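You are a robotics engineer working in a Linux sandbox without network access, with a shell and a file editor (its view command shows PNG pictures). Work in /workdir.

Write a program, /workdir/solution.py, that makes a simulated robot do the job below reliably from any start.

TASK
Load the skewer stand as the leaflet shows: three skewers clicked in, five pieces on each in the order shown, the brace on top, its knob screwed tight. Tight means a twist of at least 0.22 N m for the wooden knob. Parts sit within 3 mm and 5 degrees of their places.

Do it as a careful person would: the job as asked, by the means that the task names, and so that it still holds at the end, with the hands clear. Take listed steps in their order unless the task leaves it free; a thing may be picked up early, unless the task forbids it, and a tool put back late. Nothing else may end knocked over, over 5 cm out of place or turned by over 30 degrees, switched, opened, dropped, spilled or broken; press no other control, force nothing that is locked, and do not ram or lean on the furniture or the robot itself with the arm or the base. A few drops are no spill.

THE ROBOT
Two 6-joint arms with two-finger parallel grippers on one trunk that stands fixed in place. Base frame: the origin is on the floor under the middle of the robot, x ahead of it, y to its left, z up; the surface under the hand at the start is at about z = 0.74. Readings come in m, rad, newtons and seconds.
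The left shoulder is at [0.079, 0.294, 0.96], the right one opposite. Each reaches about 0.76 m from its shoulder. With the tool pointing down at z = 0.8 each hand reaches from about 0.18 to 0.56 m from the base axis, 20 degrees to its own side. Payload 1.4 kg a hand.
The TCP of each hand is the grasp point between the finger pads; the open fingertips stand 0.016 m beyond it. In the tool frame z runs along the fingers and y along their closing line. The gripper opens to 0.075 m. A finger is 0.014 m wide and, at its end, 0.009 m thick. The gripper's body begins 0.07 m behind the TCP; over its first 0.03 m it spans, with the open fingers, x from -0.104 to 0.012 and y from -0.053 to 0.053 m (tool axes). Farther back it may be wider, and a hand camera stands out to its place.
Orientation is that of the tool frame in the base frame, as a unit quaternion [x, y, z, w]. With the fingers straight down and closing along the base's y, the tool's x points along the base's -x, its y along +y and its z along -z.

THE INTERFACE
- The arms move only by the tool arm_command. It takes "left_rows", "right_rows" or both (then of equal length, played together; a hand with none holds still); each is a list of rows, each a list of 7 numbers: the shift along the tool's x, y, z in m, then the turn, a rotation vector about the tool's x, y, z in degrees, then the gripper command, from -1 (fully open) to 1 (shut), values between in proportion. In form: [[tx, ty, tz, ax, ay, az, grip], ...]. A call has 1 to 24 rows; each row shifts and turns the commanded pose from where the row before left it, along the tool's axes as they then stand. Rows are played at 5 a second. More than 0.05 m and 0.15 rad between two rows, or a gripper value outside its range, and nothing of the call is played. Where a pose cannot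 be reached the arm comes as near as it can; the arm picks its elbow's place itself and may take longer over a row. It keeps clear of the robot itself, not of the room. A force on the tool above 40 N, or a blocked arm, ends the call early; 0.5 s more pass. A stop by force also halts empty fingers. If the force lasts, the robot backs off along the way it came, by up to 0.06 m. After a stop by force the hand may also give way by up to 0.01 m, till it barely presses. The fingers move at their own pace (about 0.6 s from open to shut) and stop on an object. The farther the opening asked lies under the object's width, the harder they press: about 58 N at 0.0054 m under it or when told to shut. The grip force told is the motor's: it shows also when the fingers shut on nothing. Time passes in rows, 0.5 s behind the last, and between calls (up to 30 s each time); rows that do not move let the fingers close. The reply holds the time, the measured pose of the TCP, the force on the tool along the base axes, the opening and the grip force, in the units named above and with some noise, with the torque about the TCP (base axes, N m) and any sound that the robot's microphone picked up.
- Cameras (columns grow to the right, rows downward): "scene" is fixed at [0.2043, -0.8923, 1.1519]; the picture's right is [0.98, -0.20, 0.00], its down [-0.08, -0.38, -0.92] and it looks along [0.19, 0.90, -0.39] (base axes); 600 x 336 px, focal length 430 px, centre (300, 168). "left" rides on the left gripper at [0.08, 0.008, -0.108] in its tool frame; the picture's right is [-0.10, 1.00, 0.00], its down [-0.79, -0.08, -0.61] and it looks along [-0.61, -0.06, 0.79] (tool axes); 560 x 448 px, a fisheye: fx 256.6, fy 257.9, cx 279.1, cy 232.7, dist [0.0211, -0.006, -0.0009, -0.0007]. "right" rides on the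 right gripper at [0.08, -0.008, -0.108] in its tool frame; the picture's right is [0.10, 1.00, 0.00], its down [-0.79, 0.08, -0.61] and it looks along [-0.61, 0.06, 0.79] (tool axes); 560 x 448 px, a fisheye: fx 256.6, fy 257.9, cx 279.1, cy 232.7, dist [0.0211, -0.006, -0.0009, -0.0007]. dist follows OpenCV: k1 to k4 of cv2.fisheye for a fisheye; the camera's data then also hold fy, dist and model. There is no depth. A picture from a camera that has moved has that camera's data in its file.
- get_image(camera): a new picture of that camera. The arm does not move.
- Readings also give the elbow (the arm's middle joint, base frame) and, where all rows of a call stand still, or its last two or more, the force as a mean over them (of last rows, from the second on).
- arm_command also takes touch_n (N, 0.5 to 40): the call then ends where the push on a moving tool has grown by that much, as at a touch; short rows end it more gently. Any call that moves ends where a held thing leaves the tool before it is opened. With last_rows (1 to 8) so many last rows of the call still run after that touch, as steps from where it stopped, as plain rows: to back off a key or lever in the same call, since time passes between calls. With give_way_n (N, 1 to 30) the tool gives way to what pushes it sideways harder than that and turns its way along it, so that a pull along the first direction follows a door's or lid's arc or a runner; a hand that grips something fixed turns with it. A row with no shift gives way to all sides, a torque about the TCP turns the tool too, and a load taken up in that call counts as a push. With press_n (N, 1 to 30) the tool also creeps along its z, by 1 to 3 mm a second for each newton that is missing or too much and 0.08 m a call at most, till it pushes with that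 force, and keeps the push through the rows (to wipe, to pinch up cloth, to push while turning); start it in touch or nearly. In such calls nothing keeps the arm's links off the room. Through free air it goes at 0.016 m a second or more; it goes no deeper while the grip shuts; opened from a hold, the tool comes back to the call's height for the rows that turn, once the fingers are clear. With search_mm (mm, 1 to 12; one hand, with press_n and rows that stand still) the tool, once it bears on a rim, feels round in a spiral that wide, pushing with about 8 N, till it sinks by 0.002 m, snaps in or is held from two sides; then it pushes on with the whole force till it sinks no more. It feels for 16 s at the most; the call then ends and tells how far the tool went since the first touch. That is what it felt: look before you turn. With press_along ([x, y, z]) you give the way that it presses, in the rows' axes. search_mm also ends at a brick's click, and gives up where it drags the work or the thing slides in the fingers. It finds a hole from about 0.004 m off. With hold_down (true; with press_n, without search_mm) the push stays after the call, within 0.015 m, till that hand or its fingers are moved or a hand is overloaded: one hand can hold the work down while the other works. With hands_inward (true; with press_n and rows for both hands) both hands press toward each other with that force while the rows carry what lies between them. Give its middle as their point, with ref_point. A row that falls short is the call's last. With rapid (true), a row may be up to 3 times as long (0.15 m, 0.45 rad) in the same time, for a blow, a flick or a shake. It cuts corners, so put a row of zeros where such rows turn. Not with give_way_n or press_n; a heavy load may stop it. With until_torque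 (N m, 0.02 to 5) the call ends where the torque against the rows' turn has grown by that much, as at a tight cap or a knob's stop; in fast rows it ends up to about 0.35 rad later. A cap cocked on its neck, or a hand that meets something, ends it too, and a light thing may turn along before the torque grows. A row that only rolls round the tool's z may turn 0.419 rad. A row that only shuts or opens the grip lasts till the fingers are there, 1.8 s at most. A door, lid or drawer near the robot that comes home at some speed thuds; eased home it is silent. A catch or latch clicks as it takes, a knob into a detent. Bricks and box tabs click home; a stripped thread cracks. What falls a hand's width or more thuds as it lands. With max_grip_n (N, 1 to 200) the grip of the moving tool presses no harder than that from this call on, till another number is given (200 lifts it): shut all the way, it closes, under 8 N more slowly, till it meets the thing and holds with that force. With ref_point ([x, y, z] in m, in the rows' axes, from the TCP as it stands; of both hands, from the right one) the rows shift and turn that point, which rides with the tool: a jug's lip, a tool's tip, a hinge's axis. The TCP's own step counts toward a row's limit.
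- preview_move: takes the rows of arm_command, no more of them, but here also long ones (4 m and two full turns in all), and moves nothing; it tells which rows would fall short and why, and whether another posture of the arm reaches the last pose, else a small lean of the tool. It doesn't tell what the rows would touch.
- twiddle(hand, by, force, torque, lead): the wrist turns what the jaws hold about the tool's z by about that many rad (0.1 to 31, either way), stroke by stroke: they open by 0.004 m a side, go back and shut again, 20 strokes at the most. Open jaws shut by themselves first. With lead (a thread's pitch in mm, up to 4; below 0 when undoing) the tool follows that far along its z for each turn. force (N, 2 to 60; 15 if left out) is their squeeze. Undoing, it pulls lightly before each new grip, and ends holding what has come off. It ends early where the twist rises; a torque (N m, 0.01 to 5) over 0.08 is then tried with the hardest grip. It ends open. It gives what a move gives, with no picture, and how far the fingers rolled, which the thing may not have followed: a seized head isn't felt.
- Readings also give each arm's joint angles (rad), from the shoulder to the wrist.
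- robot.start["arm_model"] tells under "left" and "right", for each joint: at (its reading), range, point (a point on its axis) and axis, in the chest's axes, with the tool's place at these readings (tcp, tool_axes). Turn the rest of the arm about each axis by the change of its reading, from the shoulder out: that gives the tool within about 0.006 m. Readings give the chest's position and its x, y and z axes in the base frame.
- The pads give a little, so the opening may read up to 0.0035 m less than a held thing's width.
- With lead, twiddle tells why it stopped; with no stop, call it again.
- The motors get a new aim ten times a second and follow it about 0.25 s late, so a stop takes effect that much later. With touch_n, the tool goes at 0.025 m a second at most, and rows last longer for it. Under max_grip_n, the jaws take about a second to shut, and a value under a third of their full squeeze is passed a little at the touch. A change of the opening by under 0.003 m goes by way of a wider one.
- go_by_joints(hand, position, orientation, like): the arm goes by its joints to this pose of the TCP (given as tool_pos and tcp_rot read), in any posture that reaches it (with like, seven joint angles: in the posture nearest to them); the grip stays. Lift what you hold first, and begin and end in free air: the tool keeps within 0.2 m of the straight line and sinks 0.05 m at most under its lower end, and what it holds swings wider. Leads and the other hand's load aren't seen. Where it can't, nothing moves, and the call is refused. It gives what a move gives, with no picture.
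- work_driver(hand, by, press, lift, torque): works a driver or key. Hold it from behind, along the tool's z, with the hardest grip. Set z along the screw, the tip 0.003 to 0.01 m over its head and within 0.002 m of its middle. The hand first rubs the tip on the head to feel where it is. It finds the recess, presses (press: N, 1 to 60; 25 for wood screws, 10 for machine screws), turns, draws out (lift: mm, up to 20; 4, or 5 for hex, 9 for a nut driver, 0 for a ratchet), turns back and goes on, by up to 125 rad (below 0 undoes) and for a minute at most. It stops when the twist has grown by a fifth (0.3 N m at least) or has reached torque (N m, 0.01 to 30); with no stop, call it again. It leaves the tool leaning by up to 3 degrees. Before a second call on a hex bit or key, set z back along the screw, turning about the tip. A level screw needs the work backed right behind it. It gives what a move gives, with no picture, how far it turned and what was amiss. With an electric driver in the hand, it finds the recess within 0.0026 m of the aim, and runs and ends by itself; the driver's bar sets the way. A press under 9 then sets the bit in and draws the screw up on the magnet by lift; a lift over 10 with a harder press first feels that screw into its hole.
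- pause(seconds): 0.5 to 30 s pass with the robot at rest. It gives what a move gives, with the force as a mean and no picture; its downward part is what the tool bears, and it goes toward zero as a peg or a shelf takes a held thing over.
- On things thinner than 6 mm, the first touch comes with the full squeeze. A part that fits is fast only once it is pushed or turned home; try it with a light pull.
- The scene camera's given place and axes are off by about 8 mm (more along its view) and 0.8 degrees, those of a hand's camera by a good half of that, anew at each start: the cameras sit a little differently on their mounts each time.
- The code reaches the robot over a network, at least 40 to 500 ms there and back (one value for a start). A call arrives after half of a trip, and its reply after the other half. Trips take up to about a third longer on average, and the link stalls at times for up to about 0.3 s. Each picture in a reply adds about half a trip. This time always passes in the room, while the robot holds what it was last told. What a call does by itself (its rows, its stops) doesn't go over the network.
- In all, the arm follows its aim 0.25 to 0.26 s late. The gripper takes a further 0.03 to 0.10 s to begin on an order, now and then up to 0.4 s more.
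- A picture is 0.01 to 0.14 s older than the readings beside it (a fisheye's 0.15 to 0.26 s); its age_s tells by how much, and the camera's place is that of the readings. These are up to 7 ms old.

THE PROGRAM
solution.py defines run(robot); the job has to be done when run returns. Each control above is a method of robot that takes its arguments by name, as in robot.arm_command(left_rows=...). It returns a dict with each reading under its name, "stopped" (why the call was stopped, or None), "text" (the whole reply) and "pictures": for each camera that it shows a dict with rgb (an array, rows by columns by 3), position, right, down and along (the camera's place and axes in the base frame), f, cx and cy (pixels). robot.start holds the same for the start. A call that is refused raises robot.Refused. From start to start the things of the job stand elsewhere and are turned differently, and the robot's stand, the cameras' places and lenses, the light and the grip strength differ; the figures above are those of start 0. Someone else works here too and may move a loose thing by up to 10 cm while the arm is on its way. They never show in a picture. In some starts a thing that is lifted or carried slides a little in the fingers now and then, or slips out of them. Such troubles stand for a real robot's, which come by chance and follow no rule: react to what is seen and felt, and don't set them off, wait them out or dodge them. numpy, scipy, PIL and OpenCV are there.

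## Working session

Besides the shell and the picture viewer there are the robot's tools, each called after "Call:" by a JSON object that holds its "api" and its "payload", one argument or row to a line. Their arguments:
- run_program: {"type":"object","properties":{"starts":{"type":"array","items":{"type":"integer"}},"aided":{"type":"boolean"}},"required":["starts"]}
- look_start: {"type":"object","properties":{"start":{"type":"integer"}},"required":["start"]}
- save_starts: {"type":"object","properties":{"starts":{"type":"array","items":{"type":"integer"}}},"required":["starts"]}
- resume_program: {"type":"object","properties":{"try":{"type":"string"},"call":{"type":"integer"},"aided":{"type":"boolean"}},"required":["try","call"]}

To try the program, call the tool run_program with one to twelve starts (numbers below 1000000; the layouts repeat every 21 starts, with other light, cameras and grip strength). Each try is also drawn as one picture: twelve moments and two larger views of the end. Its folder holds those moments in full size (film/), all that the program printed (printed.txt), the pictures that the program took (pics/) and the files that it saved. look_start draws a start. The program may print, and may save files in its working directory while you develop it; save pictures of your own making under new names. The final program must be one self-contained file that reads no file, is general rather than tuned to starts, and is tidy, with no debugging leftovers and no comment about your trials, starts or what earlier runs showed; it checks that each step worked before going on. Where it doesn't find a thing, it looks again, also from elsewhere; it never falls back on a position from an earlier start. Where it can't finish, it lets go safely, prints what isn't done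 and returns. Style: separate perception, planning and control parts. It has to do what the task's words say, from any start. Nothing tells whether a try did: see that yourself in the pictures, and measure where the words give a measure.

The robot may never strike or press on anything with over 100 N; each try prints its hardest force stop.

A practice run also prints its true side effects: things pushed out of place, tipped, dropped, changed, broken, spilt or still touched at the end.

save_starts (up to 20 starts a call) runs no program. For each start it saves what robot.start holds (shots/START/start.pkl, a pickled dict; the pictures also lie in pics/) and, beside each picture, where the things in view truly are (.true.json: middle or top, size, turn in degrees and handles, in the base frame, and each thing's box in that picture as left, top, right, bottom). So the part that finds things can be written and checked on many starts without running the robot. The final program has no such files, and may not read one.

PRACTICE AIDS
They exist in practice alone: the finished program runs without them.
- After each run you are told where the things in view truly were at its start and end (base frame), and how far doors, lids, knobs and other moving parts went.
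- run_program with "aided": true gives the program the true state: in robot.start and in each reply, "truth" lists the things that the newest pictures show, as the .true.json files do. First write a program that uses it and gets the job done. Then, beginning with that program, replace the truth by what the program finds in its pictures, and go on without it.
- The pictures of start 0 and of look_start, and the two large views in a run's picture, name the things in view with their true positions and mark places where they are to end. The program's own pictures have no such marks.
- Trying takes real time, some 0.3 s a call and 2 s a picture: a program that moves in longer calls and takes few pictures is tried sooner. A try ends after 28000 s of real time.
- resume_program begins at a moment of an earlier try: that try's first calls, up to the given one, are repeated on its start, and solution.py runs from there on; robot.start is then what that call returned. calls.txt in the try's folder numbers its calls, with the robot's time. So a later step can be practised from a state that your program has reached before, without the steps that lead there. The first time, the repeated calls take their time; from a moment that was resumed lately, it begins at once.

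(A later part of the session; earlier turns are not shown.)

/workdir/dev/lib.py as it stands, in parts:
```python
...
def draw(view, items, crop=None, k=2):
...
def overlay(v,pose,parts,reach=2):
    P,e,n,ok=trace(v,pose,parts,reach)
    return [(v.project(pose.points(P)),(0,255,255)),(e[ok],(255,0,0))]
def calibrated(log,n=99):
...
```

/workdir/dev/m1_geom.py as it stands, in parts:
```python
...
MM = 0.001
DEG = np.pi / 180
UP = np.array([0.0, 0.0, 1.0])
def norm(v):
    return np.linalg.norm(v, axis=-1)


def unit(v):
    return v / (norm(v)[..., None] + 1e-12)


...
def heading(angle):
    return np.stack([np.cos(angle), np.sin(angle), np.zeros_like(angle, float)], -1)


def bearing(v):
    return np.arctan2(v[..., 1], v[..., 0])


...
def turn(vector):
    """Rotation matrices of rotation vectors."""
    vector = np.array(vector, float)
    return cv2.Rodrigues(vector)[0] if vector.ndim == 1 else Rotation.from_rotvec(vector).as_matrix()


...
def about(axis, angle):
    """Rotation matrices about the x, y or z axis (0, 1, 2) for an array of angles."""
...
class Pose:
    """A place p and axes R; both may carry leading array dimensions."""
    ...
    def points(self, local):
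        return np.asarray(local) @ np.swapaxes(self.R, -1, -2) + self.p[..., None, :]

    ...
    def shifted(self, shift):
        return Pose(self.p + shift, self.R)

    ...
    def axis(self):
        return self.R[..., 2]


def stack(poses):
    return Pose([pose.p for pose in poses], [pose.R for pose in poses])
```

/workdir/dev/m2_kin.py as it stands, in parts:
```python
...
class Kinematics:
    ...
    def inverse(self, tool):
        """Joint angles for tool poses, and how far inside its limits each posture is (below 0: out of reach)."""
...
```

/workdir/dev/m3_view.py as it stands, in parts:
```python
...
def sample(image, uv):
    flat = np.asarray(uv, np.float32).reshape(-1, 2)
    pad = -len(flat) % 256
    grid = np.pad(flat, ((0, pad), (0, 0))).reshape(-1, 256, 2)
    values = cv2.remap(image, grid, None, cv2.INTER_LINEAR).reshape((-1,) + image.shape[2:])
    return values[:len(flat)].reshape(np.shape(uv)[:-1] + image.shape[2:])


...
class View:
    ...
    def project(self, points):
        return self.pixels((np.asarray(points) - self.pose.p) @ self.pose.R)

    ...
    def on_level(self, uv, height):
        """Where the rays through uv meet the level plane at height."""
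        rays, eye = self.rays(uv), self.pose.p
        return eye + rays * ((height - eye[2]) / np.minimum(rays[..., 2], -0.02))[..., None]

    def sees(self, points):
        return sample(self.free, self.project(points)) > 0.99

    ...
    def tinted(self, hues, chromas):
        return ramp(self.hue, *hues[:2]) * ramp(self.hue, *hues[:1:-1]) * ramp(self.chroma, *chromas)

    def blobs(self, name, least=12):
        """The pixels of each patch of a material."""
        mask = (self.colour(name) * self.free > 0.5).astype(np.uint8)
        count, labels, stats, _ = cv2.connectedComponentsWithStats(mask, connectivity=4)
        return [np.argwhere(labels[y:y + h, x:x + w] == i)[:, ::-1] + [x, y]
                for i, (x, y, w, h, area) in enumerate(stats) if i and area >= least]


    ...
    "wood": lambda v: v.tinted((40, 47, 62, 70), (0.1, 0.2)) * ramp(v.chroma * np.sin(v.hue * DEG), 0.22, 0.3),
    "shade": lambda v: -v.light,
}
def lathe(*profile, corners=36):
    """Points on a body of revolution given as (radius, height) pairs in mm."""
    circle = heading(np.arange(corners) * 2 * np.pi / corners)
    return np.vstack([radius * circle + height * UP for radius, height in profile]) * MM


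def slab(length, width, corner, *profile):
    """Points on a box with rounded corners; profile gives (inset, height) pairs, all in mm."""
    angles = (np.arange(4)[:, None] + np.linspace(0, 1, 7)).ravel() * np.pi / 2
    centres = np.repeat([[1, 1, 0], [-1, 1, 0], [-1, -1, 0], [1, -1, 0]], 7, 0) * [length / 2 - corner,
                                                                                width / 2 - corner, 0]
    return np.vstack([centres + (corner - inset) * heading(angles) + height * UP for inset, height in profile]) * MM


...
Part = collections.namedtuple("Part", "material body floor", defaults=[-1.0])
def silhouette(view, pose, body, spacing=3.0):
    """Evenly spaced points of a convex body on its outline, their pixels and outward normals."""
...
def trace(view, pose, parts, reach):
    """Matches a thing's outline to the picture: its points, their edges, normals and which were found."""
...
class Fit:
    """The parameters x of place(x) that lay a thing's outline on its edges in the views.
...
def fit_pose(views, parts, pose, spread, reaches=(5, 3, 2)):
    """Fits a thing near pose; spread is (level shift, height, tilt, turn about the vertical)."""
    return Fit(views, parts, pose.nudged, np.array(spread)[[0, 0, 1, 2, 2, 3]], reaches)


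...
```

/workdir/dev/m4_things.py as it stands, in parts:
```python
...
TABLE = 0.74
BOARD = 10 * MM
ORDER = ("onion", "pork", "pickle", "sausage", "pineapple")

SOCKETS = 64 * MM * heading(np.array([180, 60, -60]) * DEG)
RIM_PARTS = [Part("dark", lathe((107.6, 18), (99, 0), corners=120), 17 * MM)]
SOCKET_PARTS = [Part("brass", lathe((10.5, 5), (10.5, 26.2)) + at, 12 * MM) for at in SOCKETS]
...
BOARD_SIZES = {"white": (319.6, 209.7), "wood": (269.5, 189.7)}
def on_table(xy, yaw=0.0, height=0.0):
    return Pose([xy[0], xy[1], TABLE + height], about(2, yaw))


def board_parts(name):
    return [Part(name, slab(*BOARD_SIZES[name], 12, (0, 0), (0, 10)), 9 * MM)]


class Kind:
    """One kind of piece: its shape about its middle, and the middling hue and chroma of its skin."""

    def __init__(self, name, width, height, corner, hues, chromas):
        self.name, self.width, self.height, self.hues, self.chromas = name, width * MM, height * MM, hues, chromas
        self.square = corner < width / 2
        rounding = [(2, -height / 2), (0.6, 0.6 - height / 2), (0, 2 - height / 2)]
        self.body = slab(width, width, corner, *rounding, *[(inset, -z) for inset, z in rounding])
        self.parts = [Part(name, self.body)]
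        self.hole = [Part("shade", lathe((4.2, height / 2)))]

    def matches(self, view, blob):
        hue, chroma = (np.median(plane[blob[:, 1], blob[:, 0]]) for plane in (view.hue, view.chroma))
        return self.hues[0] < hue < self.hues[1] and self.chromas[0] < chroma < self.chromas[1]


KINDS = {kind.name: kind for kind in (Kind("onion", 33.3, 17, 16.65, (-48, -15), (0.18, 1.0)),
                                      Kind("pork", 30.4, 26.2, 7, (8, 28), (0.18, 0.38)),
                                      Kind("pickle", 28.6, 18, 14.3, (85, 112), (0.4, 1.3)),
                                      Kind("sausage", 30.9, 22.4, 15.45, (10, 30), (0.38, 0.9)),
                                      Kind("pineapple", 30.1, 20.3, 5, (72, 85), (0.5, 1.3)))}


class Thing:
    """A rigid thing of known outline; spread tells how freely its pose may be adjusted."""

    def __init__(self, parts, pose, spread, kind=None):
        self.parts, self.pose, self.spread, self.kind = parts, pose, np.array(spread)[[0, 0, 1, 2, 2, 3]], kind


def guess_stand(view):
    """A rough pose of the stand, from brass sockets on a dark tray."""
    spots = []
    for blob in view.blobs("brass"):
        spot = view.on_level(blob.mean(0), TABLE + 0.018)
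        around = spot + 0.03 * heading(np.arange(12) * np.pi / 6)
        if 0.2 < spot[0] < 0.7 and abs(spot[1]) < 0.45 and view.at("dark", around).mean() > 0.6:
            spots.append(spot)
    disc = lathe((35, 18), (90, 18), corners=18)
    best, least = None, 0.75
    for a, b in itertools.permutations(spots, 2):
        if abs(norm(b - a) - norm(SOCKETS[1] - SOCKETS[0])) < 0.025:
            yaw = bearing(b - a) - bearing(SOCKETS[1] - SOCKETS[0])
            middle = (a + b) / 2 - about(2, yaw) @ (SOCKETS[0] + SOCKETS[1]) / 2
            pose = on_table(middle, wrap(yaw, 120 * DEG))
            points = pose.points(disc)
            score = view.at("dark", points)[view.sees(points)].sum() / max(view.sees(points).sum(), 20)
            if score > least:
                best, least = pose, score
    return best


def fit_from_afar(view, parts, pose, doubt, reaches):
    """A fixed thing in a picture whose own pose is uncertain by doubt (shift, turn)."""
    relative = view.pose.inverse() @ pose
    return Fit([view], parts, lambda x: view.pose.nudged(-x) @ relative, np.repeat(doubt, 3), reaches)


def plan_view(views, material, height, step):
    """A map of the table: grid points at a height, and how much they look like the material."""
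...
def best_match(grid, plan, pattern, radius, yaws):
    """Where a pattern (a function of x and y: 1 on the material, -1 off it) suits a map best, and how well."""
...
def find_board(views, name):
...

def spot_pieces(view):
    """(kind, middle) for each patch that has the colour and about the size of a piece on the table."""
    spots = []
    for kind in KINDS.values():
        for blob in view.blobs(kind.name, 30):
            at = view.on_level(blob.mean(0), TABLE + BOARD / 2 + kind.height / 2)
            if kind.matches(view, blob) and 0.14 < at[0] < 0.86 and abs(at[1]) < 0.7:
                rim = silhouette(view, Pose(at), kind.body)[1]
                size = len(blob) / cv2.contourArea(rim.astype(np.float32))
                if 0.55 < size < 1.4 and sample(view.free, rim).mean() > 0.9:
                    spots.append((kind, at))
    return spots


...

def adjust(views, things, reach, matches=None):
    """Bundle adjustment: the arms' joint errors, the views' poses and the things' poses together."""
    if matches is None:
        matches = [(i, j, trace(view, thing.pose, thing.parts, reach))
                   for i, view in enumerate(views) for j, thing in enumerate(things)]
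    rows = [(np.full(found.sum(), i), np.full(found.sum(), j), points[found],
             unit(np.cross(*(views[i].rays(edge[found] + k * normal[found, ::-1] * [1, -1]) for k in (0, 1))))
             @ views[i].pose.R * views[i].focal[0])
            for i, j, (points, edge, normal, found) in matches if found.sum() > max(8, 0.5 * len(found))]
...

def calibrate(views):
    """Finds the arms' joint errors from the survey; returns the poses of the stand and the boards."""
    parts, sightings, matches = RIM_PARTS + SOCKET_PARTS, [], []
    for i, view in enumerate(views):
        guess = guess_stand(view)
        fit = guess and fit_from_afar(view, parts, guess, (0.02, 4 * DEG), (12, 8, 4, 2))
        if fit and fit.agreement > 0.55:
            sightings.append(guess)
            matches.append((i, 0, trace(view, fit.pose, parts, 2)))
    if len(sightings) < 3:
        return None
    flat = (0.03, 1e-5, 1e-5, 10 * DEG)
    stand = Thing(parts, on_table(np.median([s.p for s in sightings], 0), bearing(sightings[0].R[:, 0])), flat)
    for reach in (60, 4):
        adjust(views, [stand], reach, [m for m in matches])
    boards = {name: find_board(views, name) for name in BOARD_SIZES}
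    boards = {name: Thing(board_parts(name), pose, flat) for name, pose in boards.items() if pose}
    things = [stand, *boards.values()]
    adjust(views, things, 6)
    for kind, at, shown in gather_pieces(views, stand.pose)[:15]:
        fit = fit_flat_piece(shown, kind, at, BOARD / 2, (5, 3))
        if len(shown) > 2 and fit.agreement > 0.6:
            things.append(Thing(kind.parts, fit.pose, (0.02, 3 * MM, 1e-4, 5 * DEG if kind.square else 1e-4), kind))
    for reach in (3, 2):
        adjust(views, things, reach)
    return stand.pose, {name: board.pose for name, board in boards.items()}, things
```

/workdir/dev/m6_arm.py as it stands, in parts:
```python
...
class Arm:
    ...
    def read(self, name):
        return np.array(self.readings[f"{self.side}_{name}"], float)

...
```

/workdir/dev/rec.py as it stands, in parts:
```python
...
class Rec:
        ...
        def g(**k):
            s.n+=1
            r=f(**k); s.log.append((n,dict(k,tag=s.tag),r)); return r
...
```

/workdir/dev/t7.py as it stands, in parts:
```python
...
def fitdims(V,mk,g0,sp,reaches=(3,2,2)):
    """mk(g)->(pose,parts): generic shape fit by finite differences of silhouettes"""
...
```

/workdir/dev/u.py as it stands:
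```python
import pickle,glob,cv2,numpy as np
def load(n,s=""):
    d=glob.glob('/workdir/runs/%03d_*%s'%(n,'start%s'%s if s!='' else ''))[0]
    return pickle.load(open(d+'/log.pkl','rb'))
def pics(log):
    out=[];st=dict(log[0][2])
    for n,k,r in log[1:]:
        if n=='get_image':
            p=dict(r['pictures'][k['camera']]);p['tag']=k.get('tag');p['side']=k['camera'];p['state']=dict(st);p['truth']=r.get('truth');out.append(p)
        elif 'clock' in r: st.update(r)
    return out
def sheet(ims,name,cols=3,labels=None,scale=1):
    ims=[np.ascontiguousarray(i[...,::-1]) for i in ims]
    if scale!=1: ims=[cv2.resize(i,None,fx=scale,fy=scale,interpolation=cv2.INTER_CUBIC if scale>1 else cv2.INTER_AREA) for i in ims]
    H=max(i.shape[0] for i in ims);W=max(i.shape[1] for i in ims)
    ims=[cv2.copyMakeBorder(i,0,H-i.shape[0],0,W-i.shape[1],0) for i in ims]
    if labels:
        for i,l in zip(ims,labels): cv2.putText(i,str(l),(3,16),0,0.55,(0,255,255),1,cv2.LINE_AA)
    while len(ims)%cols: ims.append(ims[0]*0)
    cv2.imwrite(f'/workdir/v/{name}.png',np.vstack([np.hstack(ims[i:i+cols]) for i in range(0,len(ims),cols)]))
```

View /workdir/v/a.png

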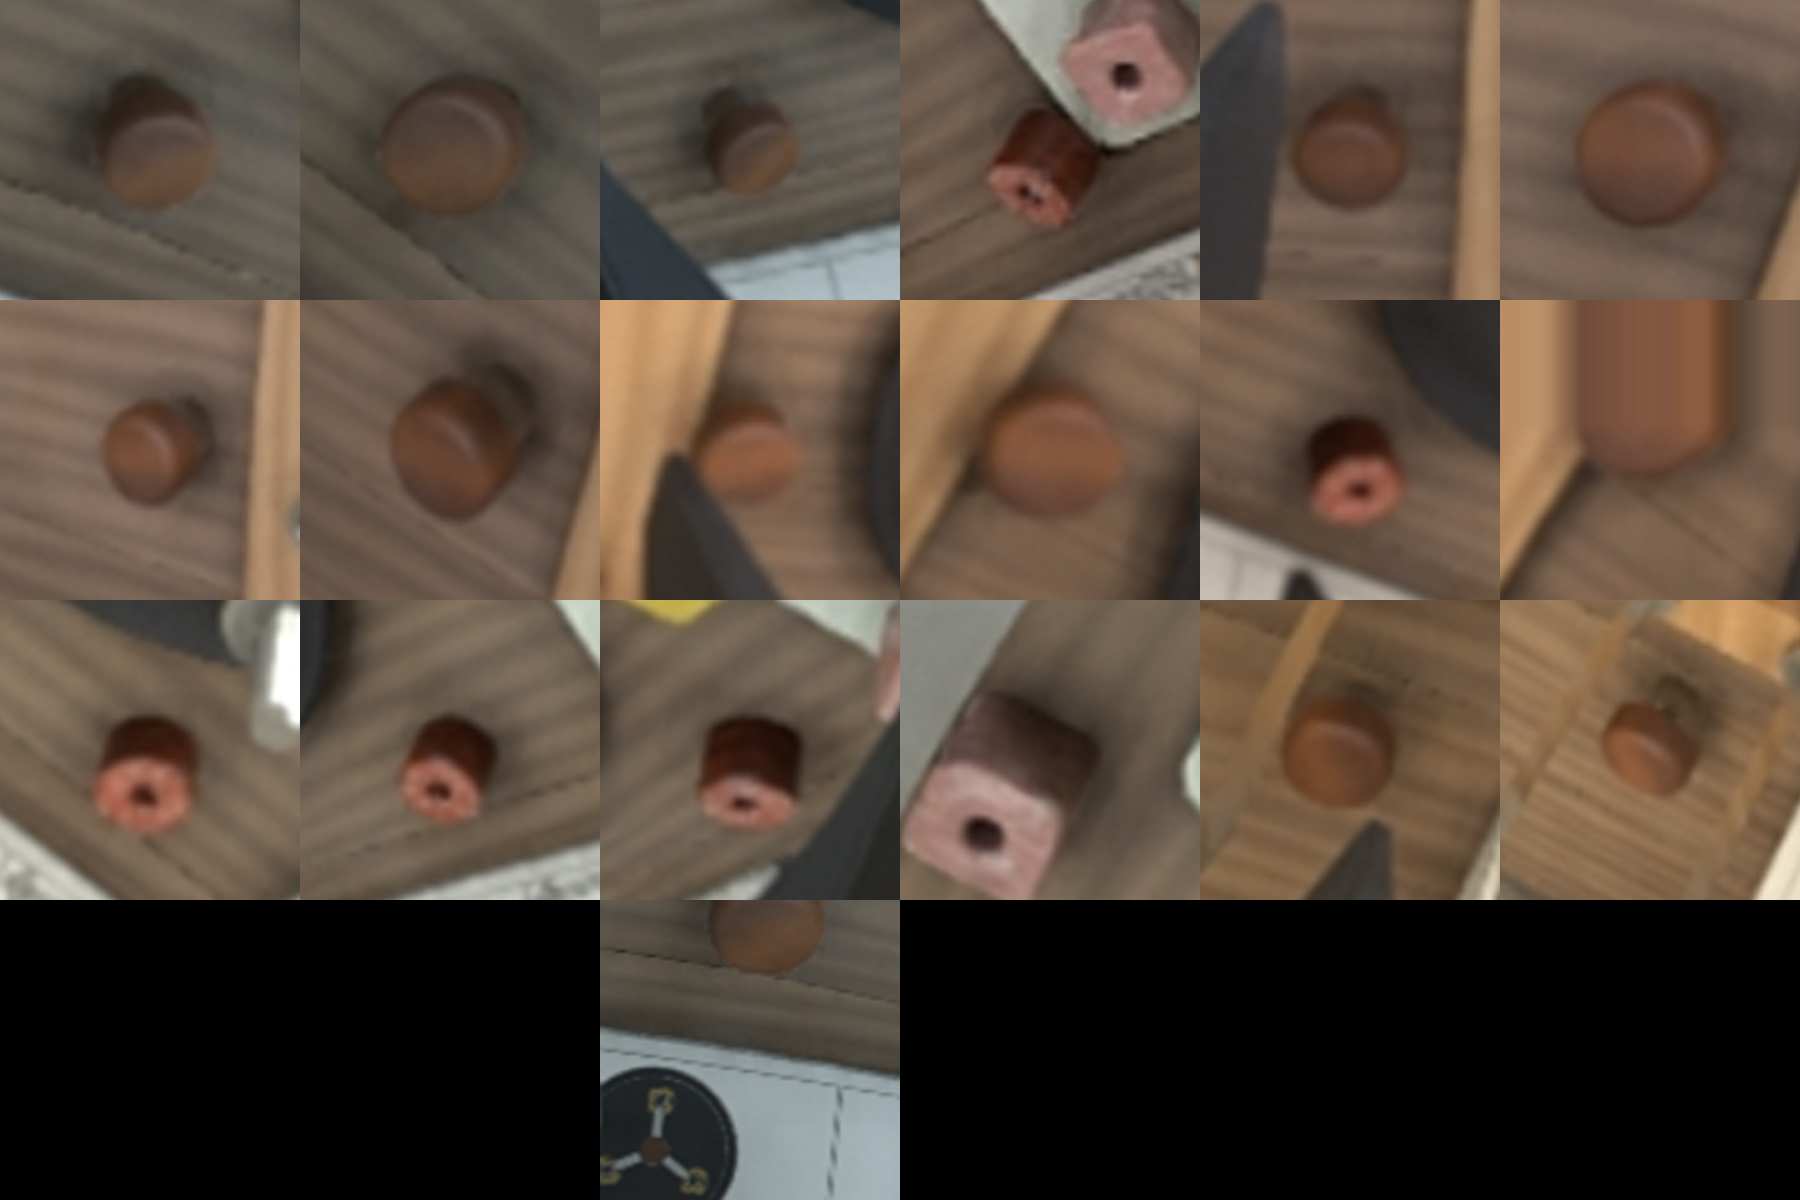

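```bash
cd /workdir/dev; cat > t10.py <<'EOF'
from lib import *
C=pickle.load(open('cal.pkl','rb'));V=C[14][3]
sheet([draw(V[i],[],k=2)[:620] for i in (2,1)],'a',1)
EOF
python t10.py
```

```text
(no output)
```

View /workdir/v/a.png

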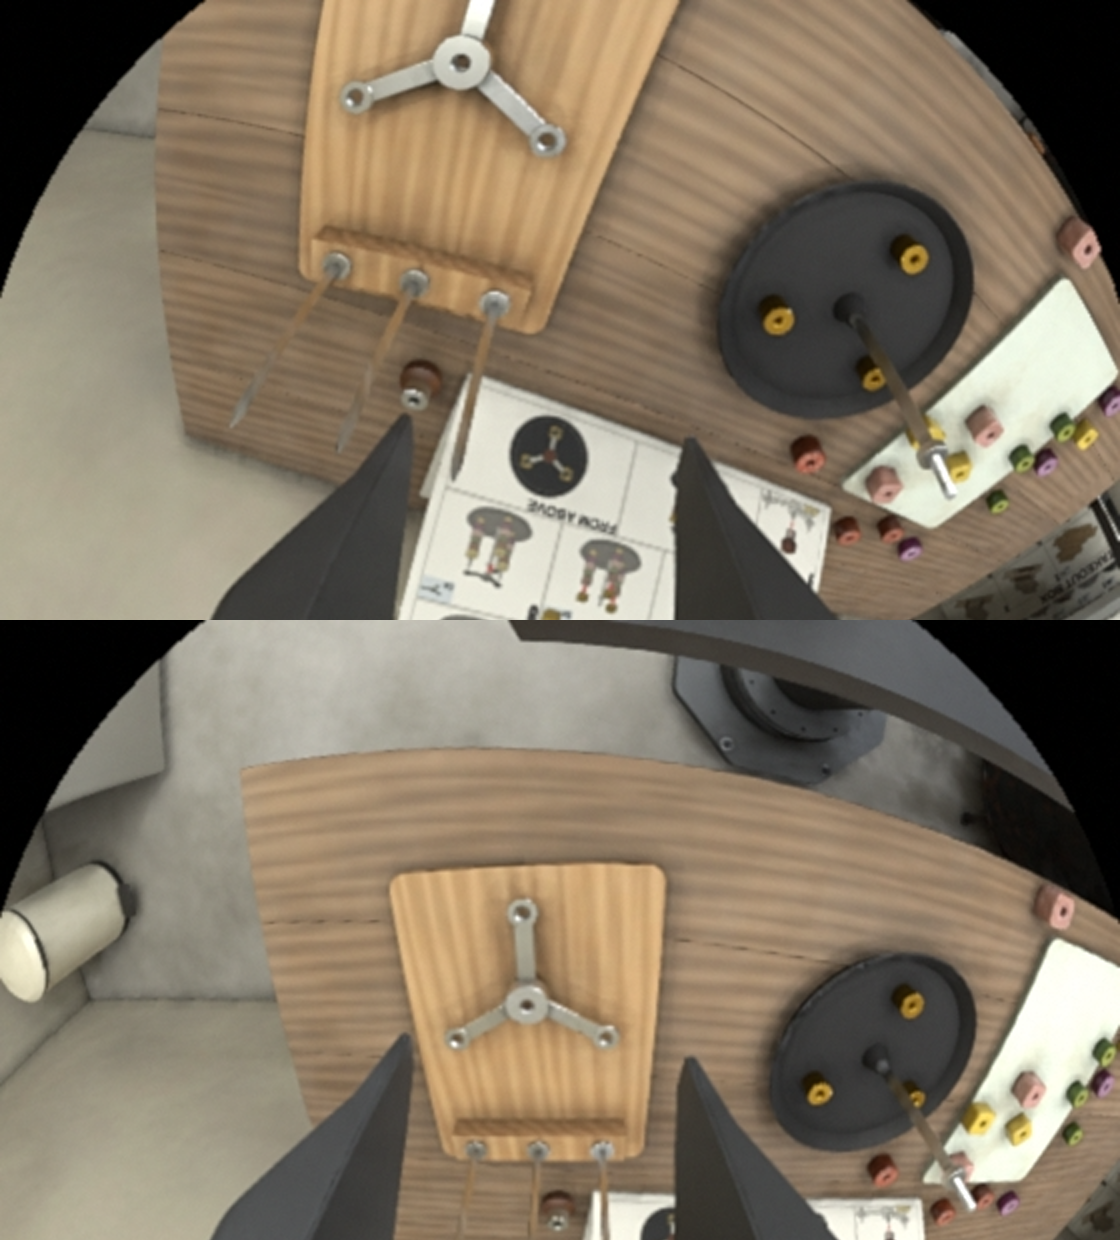

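```bash
cd /workdir/dev; python - <<'EOF'
s=open('m3_view.py').read()
s=s.replace('''    "shade": lambda''','''    "knob": lambda v: v.tinted((22, 28, 42, 47), (0.3, 0.4)),
    "shade": lambda''')
open('m3_view.py','w').write(s)
EOF
cat > t10.py <<'EOF'
from t7 import *
C=pickle.load(open('cal.pkl','rb'))
ims=[]
for s,i in ((2,0),(2,5),(2,9),(0,0),(0,5),(0,9)):
    v=C[s][3][i];it=[]
    for z,col in ((0.74,(255,0,0)),(0.80,(0,255,0)),(0.86,(0,255,255))):
        it.append((v.project(np.array([[0.14,y,z] for y in np.arange(-0.6,0.6,0.02)])),col))
    ims.append(draw(v,it,k=1)[:260])
sheet(ims,'a',3)
def brace(g):
    P=[Part('steel',lathe((g[0],g[1])))]
    for a in np.array([180,60,-60])*DEG:
        P.append(Part('steel',(slab(50,g[2],0.1,(0,g[3]))+[0.035,0,0])@about(2,a).T));P.append(Part('steel',lathe((g[4],g[5]))+g[6]*MM*heading(a)))
    return P
for s in (0,2,14,11):
    K,M,(stand,boards,things),V=C[s];b=boards['wood'];V=V[1:7]
    g0=np.array([15,14,12,6,9.5,6,64.])
    f=fit_pose(V,brace(g0),b@Pose([-0.04,0,0.026]),(0.005,0.002,1*DEG,5*DEG),(8,4,2));print((b.inverse()@f.pose).p*1000,f.agreement,f.pose.axis)
    p=f.pose;p.p[2]=0.766
    print(fitdims(V,lambda g:(p.shifted([g[7]*MM,g[8]*MM,0]),brace(g)),np.r_[g0,0,0],np.ones(9)*2))
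for s,xy in ((0,(0.5,-0.214)),(2,(0.456,-0.47)),(7,(0.461,-0.269))):
    V=C[s][3];V=[v for v in V if v.sees([*xy,0.77]) and v.side=='right']
    print(fitdims(V,lambda g:(on_table([xy[0]+g[0]*MM,xy[1]+g[1]*MM]),[Part('knob',lathe((g[2]-3,g[3]),(g[2],g[3]+3),(g[2],g[4]-3),(g[2]-1,g[4]-1),(g[2]-3,g[4])))]),np.array([0,0,17,17,34.]),np.ones(5)*3))
EOF
python t10.py
```

```text
[-44.995   0.343  25.239] 0.8430624012975546 [ 0.008 -0.001  1.   ]
(array([14.874, 14.31 , 12.397,  4.546,  9.86 ,  5.947, 63.841,  0.016, -0.028]), np.float64(0.2364079767593889), 551)
[-44.8     0.143  24.341] 0.7765941223483503 [0.012 0.005 1.   ]
(array([15.238, 13.321, 12.505,  3.971, 10.015,  4.132, 63.712,  0.05 ,  0.072]), np.float64(0.3784384577578759), 524)
[-45.222   0.21   24.723] 0.7343358409606467 [0.004 0.008 1.   ]
(array([15.104, 13.72 , 12.765,  4.59 ,  9.68 ,  4.95 , 63.639, -0.047, -0.031]), np.float64(0.44600215330551973), 554)
[-44.852   0.167  24.703] 0.8093578787632953 [0.007 0.01  1.   ]
(array([14.928, 14.208, 12.233,  4.379,  9.781,  5.136, 63.569, -0.053,  0.005]), np.float64(0.31337749645142), 564)
(array([-2.382, -1.207, 17.329, 14.412, 33.886]), np.float64(0.5440734436712727), 76)
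(array([ 0.728, -0.614, 18.228, 16.129, 32.777]), np.float64(0.33328159725047185), 122)
(array([ 0.011, -1.37 , 18.258, 15.928, 32.656]), np.float64(0.32119108489864484), 90)
```

View /workdir/v/a.png

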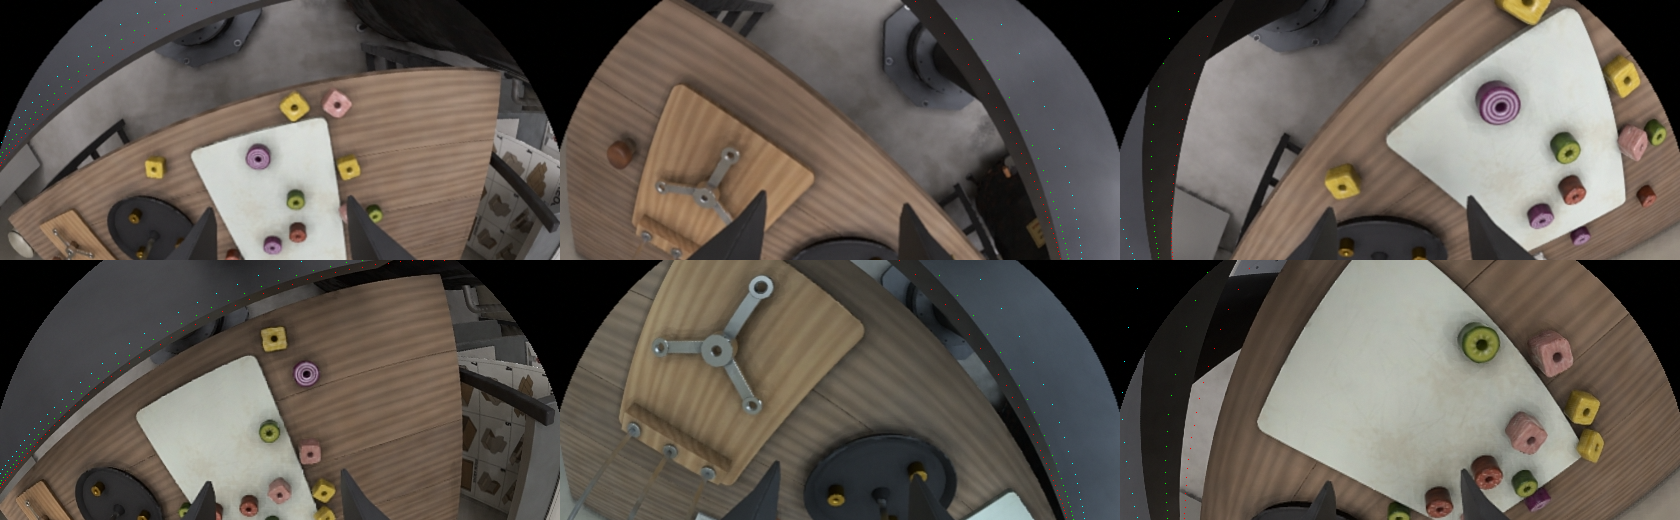

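```bash
cd /workdir/dev; cat > t10.py <<'EOF'
from lib import *
C=pickle.load(open('cal.pkl','rb'))
for s in (0,2,14,11):
    V=C[s][3];X=np.arange(0.10,0.22,0.001);Z=np.arange(0.72,0.92,0.001);S=np.zeros((len(X),len(Z)));N=S+1e-9
    G=np.stack(np.meshgrid(X,Z,np.arange(-0.4,0.4,0.02),indexing='ij'),-1)[...,[0,2,1]]
    for v in V:
        L=cv2.GaussianBlur(v.light.astype(np.float32),(0,0),1.5);g=np.hypot(cv2.Sobel(L,-1,1,0),cv2.Sobel(L,-1,0,1));uv=v.project(G);ok=sample(v.free,uv)>0.99
        if ok.any(): S+=(np.minimum(sample(g,uv),0.4)*ok).sum(-1);N=N+ok.sum(-1)
    S=S/(N+20);o=[]
    for k in range(3):
        i,j=np.unravel_index(S.argmax(),S.shape);o.append((round(X[i],3),round(Z[j],3),round(S[i,j],2)));S[max(0,i-12):i+12,max(0,j-20):j+20]=0
    print(s,np.array(o).tolist(),C[s][2][0].p)
EOF
python t10.py
```

```text
0 [[0.157, 0.795, 0.36], [0.167, 0.734, 0.35], [0.172, 0.754, 0.33]] [ 0.359 -0.115  0.74 ]
2 [[0.167, 0.79, 0.29], [0.161, 0.769, 0.28], [0.183, 0.875, 0.27]] [ 0.47  -0.081  0.74 ]
14 [[0.167, 0.794, 0.36], [0.162, 0.773, 0.33], [0.172, 0.814, 0.33]] [ 0.43  -0.113  0.74 ]
11 [[0.15, 0.788, 0.36], [0.154, 0.808, 0.35], [0.15, 0.853, 0.33]] [ 0.404 -0.126  0.74 ]
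```

```bash
cd /workdir/dev; python - <<'EOF'
s=open('m4_things.py').read()
a=s.index('class Kind:');b=s.index('def guess_stand')
s=s[:a]+'''class Kind:
    """A sort of loose thing, in its own frame with z along its axis.

    parts give its outline, pucks (x, y, z, radius, half height) enclose it, width is what the jaws span,
    symmetry the turn after which it looks the same (0 if round), tips the heights at which the fingertips
    may end, and skin the middling hue and chroma by which it is known.
    """

    def __init__(self, name, parts, pucks, width, tips, symmetry=0, skin=None):
        self.name, self.parts, self.symmetry, self.skin = name, parts, symmetry * DEG, skin
        self.pucks, self.width, self.tips = np.array(pucks, float) * MM, width * MM, np.array(tips) * MM
        self.body = np.vstack([part.body for part in parts])
        self.height = np.ptp(self.body[:, 2])

    def matches(self, view, blob):
        hue, chroma = (np.median(plane[blob[:, 1], blob[:, 0]]) for plane in (view.hue, view.chroma))
        return self.skin[0] < hue < self.skin[1] and self.skin[2] < chroma < self.skin[3]


def piece(name, width, height, corner, skin):
    rounding = [(2, -height / 2), (0.6, 0.6 - height / 2), (0, 2 - height / 2)]
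    body = slab(width, width, corner, *rounding, *[(inset, -z) for inset, z in rounding])
    tips = [z - height / 2 for z in (12, 8, 3.5) if height - z > 11]
    return Kind(name, [Part(name, body)], [(0, 0, 0, norm(body[:, :2]).max() / MM, height / 2)], width, tips,
                90 if corner < width / 2 else 0, skin)


PIECES = [piece("onion", 33.3, 17, 16.65, (-48, -15, 0.18, 1.0)),
          piece("pork", 30.4, 26.2, 7, (8, 28, 0.18, 0.38)),
          piece("pickle", 28.6, 18, 14.3, (85, 112, 0.4, 1.3)),
          piece("sausage", 30.9, 22.4, 15.45, (10, 30, 0.38, 0.9)),
          piece("pineapple", 30.1, 20.3, 5, (72, 85, 0.5, 1.3))]
SKEWER = Kind("skewer", [Part("steel", lathe((9.5, 0)))],
              [(0, 0, -2, 9.5, 2), (0, 0, -12, 5, 5)] + [(0, 0, z, 3, 10) for z in range(11, 132, 20)], 5.8, (90, 100))
BRACE = Kind("brace", [Part("steel", lathe((15, 14)))]
             + [Part("steel", (slab(50, 12.4, 0.1, (0, 5)) + [0.035, 0, 0]) @ about(2, bearing(at)).T) for at in SOCKETS]
             + [Part("steel", lathe((9.8, 5.5)) + at) for at in SOCKETS],
             [(0, 0, 7, 15, 7)] + [(*at[:2] * f / MM, 3, 9.8, 3) for at in SOCKETS for f in (0.4, 0.7, 1)],
             30, (6.5,), 120)
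KNOB = Kind("knob", [Part("knob", lathe((15, -9), (18, -6), (18, 5), (17, 7), (15, 8))),
                     Part(None, lathe((9.5, -25), (9.5, -9)))],
            [(0, 0, 0, 18, 9), (0, 0, -17, 9.5, 8)], 35, (-7,), 0, (32, 44, 0.36, 0.7))


class Thing:
    def __init__(self, kind, pose):
        self.kind, self.pose = kind, pose


'''+s[b:]
s=s.replace('ORDER = ("onion", "pork", "pickle", "sausage", "pineapple")\n','')
a=s.index('def spot_pieces');
s=s[:a]+'''def find_leaflet(views, stand):
    """The middle of the leaflet's foot, the edge of the paper beyond the stand."""
    grid, plan = plan_view(views, "white", 0.0, 0.004)
    ahead = grid - stand.p
    plan *= (abs(ahead[..., 0] - 0.24) < 0.14) & (abs(ahead[..., 1]) < 0.4)
    return best_match(grid, plan, lambda x, y: np.sign(x) * (abs(x) < 0.016) * (abs(y) < 0.21), 0.22,
                      np.arange(-30, 31, 2) * DEG)[1]


def find_brace(views):
    def pattern(x, y):
        along, across = (np.stack([x, y], -1) @ axes[:, :2].T / 0.064 for axes in (SOCKETS, np.cross(UP, SOCKETS)))
        outside = np.hypot(along - np.clip(along, 0, 0.066), across).min(-1) - 0.006
        return (outside < 0) * 1.0 - ((outside > 0.006) & (outside < 0.02))

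    guesses = [best_match(*plan_view(views, "steel", height, 0.003), pattern, 0.095, np.arange(0, 120, 5) * DEG)[1]
               for height in (0.011, 0.031)]
    fit = max((fit_pose(views, BRACE.parts, guess.shifted(-0.005 * UP), (0.005, 0.006, 6 * DEG, 5 * DEG), (7, 4, 3, 2))
               for guess in guesses), key=lambda fit: fit.support)
    return Thing(BRACE, fit.pose) if fit.agreement > 0.45 else None


def find_skewers(views, board):
    """The skewers that stand in the holder on the wooden board."""
    fits = [fit_pose(views, SKEWER.parts, board @ Pose([0.1025, y, 0.0345]), (0.003, 1e-5, 1e-5, 1e-5), (4, 2))
            for y in (0.055, 0.0, -0.055)]
    return [Thing(SKEWER, fit.pose) for fit in fits if fit.agreement > 0.35]


def spot(view, kinds):
    """(kind, middle) for each patch that has the colour and about the size of a thing on the table."""
    spots = []
    for kind in kinds:
        for blob in view.blobs(kind.name, 30):
            at = view.on_level(blob.mean(0), TABLE + (0.022 if kind is KNOB else BOARD / 2 + kind.height / 2))
            if kind.matches(view, blob) and 0.16 < at[0] < 0.86 and abs(at[1]) < 0.7:
                rim = silhouette(view, Pose(at), kind.parts[0].body)[1]
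                size = len(blob) / cv2.contourArea(rim.astype(np.float32))
                if (0.25 if kind is KNOB else 0.5) < size < 1.5 and sample(view.free, rim).mean() > 0.85:
                    spots.append((kind, at))
    return spots


def gather(views, kinds, stand):
    """(kind, middle, views that show it) for each thing spotted, the best attested first."""
    groups = []
    for view in views:
        for kind, at in spot(view, kinds):
            if norm(stand.points(SOCKETS)[:, :2] - at[:2]).min() < 0.022:
                continue
            sight = at - view.pose.p
            entry = (at, (sight[2] / norm(sight) ** 2) ** 4, view)
            group = next((g for k, g in groups if k is kind and norm(g[0][0] - at) < 0.024), None)
            if group is None:
                groups.append((kind, [entry]))
            else:
                group.append(entry)
                group.sort(key=lambda e: -e[1])
    groups.sort(key=lambda item: -sum(e[1] ** 0.25 for e in item[1]))
    return [(kind, np.average([e[0] for e in group], 0, [e[1] for e in group]), [e[2] for e in group])
            for kind, group in groups]


def hole_evidence(views, kind, pose):
    """How clearly a dark hole shows where a piece at pose would have one, from 0 to 1."""
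    evidence, weights = 0.0, 0.1
    for view in views:
        facing = unit(view.pose.p - pose.p) @ pose.axis
        z = np.sign(facing) * kind.height / 2 / MM
        hole, flesh = (view.at("shade", pose.points(lathe((r, z), corners=10))).mean() for r in (1.5, 8))
        weight = max(abs(facing) - 0.25, 0)
        evidence, weights = evidence + weight * np.clip((hole - flesh) / 0.4, 0, 1), weights + weight
    return evidence / weights


def fit_resting(views, kind, at, R, level, tilt_spread, reaches=(5, 3, 2)):
    """Fits a thing whose lowest point rests at level, starting from the attitude R."""
    def place(x):
        turned = turn(x[3:]) @ R
        return Pose([at[0] + x[0], at[1] + x[1], level + x[2] - (kind.body @ turned[2]).min()], turned)

    spread = [0.008, 0.008, 1.2 * MM, tilt_spread, tilt_spread, 25 * DEG]
    return Fit(views, kind.parts, place, spread, reaches)


def resting_pose(views, kind, at, levels):
    """How a piece or the knob lies near at: flat, leaning or on its side. Returns its score and the fit."""
    def tried(attitudes, levels, tilt_spread, penalty):
        fits = [fit_resting(views, kind, start(level), R, level, tilt_spread) for R in attitudes for level in levels]
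        return [(fit.agreement - penalty + (0.3 * hole_evidence(views, kind, fit.pose) if kind in PIECES else 0.2), fit)
                for fit in fits]

    def start(level):
        return at if len(views) > 1 else views[0].on_level(views[0].project(at), level + kind.height / 2)

    yaws = [about(2, yaw * DEG) for yaw in ((0, 30, 60) if kind.symmetry else (0,))]
    flat = yaws + [about(0, np.pi)] * (kind is KNOB)
    best = max(tried(flat, levels, 0.3 * DEG, 0.0), key=lambda item: item[0])
    if best[0] < 1.08:
        ways = [about(2, azimuth * DEG) for azimuth in range(0, 360, 45)]
        leaning_ = [way @ about(1, 25 * DEG) @ way.T @ best[1].pose.R for way in ways[::2]]
        lying = [way @ about(1, 70 * DEG) for way in ways] if kind is KNOB else [way @ about(1, np.pi / 2) for way in ways[:4]]
        best = max([best] + tried(leaning_, levels[:1], 15 * DEG, 0.07) + tried(lying, levels, 3 * DEG, 0.07),
                   key=lambda item: item[0])
    return best


class Landmark:
    """A fixed outline for the bundle adjustment; spread is (level shift, height, tilt, turn)."""

    def __init__(self, parts, pose, spread=(0.03, 1e-5, 1e-5, 10 * DEG)):
        self.parts, self.pose, self.spread = parts, pose, np.array(spread)[[0, 0, 1, 2, 2, 3]]


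'''+s[s.index('def adjust('):s.index('def calibrate(')]+'''def calibrate(views):
    """Finds the arms' joint errors from the survey; returns the poses of the stand and the boards."""
    parts, guesses, matches = RIM_PARTS + SOCKET_PARTS, [], []
    for i, view in enumerate(views):
        guess = guess_stand(view)
        fit = guess and fit_from_afar(view, parts, guess, (0.02, 4 * DEG), (12, 8, 4, 2))
        if fit and fit.agreement > 0.55:
            guesses.append(guess)
            matches.append((i, 0, trace(view, fit.pose, parts, 2)))
    if len({views[i].kin for i, *_ in matches}) < 2:
        return None
    stand = Landmark(parts, on_table(np.median([guess.p for guess in guesses], 0), bearing(guesses[0].R[:, 0])))
    for reach in (60, 4):
        adjust(views, [stand], reach, matches)
    boards = {name: find_board(views, name) for name in BOARD_SIZES}
    boards = {name: Landmark(board_parts(name), pose) for name, pose in boards.items() if pose}
    landmarks = [stand, *boards.values()]
    adjust(views, landmarks, 6)
    for kind, at, shown in gather(views, PIECES, stand.pose)[:15]:
        fit = max((fit_pose(shown, kind.parts, Pose(at, about(2, yaw * DEG)), (0.006, 0.005, 1e-4, 25 * DEG), (5, 3))
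                   for yaw in ((0, 30, 60) if kind.symmetry else (0,))), key=lambda fit: fit.support)
        if len(shown) > 2 and fit.agreement > 0.6:
            landmarks.append(Landmark(kind.parts, fit.pose, (0.02, 3 * MM, 1e-4, 5 * DEG)))
    for reach in (3, 2):
        adjust(views, landmarks, reach)
    return stand.pose, {name: board.pose for name, board in boards.items()}


class Scene:
    """What is known of the table: the fixed things, the loose ones, and what the stand carries so far."""

    def __init__(self, views, stand, boards):
        self.stand, self.boards = stand, boards
        self.leaflet = find_leaflet(views, stand)
        self.loose = []
        self.stacks = [None, None, None]
        self.braced = False

    def of_kind(self, kind):
        return [thing for thing in self.loose if thing.kind is kind]

    def over_edge(self, name, at):
        """How far points lie outside a board, seen from above."""
        local = self.boards[name].inverse().points(at)[..., :2]
        return (abs(local) - np.array(BOARD_SIZES[name]) * MM / 2).max(-1)

    def levels(self, at):
        """The heights of the surfaces on which a thing near at may rest, the lowest first."""
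        if norm((at - self.stand.p)[:2]) < 0.1:
            return [TABLE + 0.005]
        outside = min((self.over_edge(name, at[None])[0] for name in self.boards), default=1.0)
        return [TABLE] * int(outside > -0.012) + [TABLE + BOARD] * int(outside < 0.008)

    def look_for(self, views, kinds):
        """Adds the pieces or the knob that the views show where none is known; returns them."""
        added = []
        for kind, at, shown in gather(views, kinds, self.stand):
            if all(norm((thing.pose.p - at)[:2]) > (0.032 if kind is KNOB else 0.018)
                   for thing in self.loose if thing.kind.skin):
                score, fit = resting_pose(shown[:5], kind, at, self.levels(at))
                if score > 0.7:
                    added.append(Thing(kind, fit.pose))
                    self.loose.append(added[-1])
                    added[-1].score = score
        return added

'''
s=s.replace("def adjust(views, things, reach","def adjust(views, landmarks, reach")
a=s.index('def adjust(');b=s.index('def calibrate(')
s=s[:a]+s[a:b].replace('things','landmarks').replace('thing','mark')+s[b:]
open('m4_things.py','w').write(s)
EOF
cat > t11.py <<'EOF'
from lib import *
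ims=[];C={}
for r,s in ((7,0),(7,2),(7,7),(8,14),(8,11)):
    t=time.time();log=load(r,s);K,M,(stand,boards),V=calibrated(log,12);V=V[:12];t1=time.time()
    S=Scene(V,stand,boards);S.look_for(V,PIECES);S.look_for(V,[KNOB]);t2=time.time();b=find_brace(V);sk=find_skewers(V,boards['wood']);print(s,len(S.loose),len(sk),b.pose.p,b.pose.axis,S.leaflet.p,np.round([t1-t,t2-t1,time.time()-t2]))
    print('  ',[(th.kind.name[:4],*np.round([th.pose.p[0]*1000,th.pose.p[1]*1000,th.pose.p[2]*1000,np.arccos(th.pose.axis[2])/DEG,th.score*100]).astype(int).tolist()) for th in S.loose])
    v=V[3];L=S.leaflet;sheetpts=L.points([[l*np.cos(55*DEG),y,l*np.sin(55*DEG)] for l in np.linspace(0,0.297,12) for y in (-0.21,0.21)])
    for v in (V[2],V[7]): ims.append(draw(v,sum([overlay(v,th.pose,th.kind.parts)[:1] for th in S.loose+[b]+sk],[])+[(v.project(sheetpts),(255,0,0))],k=2)[::,100:1000])
sheet(ims[2:8],'a',2)
EOF
python t11.py
```

```text
0 16 3 [ 0.292 -0.376  0.766] [ 0.01  -0.002  1.   ] [ 0.58  -0.112  0.74 ] [12. 13.  4.]
   [('pork', 425, 214, 764, 0, 95), ('pick', 413, 33, 750, 0, 95), ('onio', 516, -70, 749, 7, 94), ('pick', 493, 174, 761, 0, 91), ('saus', 429, 87, 761, 0, 93), ('onio', 546, 169, 755, 16, 86), ('pine', 461, 281, 751, 0, 112), ('pork', 378, 281, 755, 0, 103), ('pork', 496, 90, 763, 0, 103), ('pick', 325, 237, 760, 0, 92), ('saus', 436, 153, 763, 0, 90), ('pine', 514, 268, 757, 29, 106), ('saus', 524, 35, 756, 18, 90), ('pine', 204, 290, 750, 0, 108), ('onio', 265, 314, 748, 0, 102), ('knob', 497, -216, 765, 0, 80)]
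2 15 3 [ 0.43  -0.34   0.765] [0.014 0.013 1.   ] [ 0.684 -0.1    0.74 ] [11. 11.  4.]
   [('pick', 457, 224, 761, 0, 91), ('pine', 332, 22, 751, 0, 110), ('onio', 549, 156, 760, 5, 71), ('saus', 570, 62, 752, 0, 98), ('saus', 527, 210, 762, 0, 103), ('pork', 509, 309, 759, 23, 86), ('pick', 635, 70, 754, 26, 90), ('pork', 635, -43, 753, 0, 95), ('onio', 684, 194, 749, 11, 89), ('saus', 667, 333, 751, 0, 86), ('pine', 310, 259, 751, 0, 99), ('pork', 316, 314, 755, 0, 82), ('pine', 421, 316, 753, 12, 92), ('pick', 527, 354, 750, 4, 102), ('knob', 457, -470, 764, 0, 79)]
7 18 3 [ 0.44  -0.506  0.744] [ 0.083 -0.076  0.994] [ 0.632 -0.12   0.74 ] [12. 12.  4.]
   [('pork', 490, 104, 763, 0, 106), ('onio', 580, 170, 761, 8, 99), ('onio', 264, 59, 750, 0, 91), ('saus', 318, 187, 762, 0, 98), ('pick', 532, 33, 754, 17, 90), ('saus', 580, -156, 752, 0, 94), ('onio', 549, 291, 750, 0, 97), ('pine', 594, 6, 750, 0, 113), ('pork', 519, 228, 764, 0, 111), ('pine', 467, 306, 750, 0, 106), ('pine', 653, 204, 751, 0, 109), ('pick', 359, 277, 750, 0, 96), ('saus', 675, 132, 758, 51, 74), ('pork', 589, 74, 763, 0, 108), ('pick', 261, 289, 749, 4, 96), ('pork', 521, 229, 763, 0, 98), ('pork', 611, 96, 752, 0, 78), ('knob', 461, -270, 765, 0, 72)]
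14 16 3 [ 0.396 -0.42   0.765] [0.009 0.011 1.   ] [ 0.628 -0.14   0.74 ] [13. 13.  4.]
   [('pick', 435, 224, 761, 0, 86), ('pork', 435, 109, 763, 0, 101), ('pine', 482, 56, 760, 0, 118), ('pick', 503, 301, 750, 0, 107), ('pork', 246, 23, 754, 0, 95), ('pine', 493, 144, 760, 0, 116), ('saus', 570, -31, 752, 0, 86), ('onio', 419, 297, 748, 0, 91), ('saus', 616, 182, 752, 0, 103), ('pine', 354, 306, 750, 0, 101), ('pick', 372, 231, 761, 11, 86), ('saus', 648, 123, 751, 0, 80), ('onio', 639, 265, 749, 0, 102), ('pork', 554, 73, 763, 0, 96), ('onio', 299, 291, 749, 0, 92), ('pork', 558, 75, 762, 0, 86)]
11 17 3 [ 0.358 -0.417  0.765] [0.011 0.004 1.   ] [ 0.604 -0.128  0.74 ] [13. 11.  4.]
   [('saus', 424, 149, 763, 0, 96), ('pine', 233, 109, 750, 0, 101), ('pine', 292, 79, 760, 0, 114), ('pork', 545, -113, 753, 0, 96), ('pick', 414, 288, 748, 0, 104), ('onio', 475, 65, 759, 0, 80), ('saus', 556, 149, 762, 0, 115), ('onio', 328, 291, 749, 0, 90), ('pork', 497, 209, 764, 0, 110), ('pick', 545, 16, 754, 93, 78), ('pine', 644, 127, 750, 0, 112), ('pork', 545, 306, 753, 0, 101), ('saus', 632, 191, 759, 53, 77), ('pick', 231, 272, 748, 0, 98), ('pork', 501, 213, 762, 0, 73), ('knob', 600, -393, 765, 0, 70), ('knob', 543, 269, 759, 69, 74)]
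```

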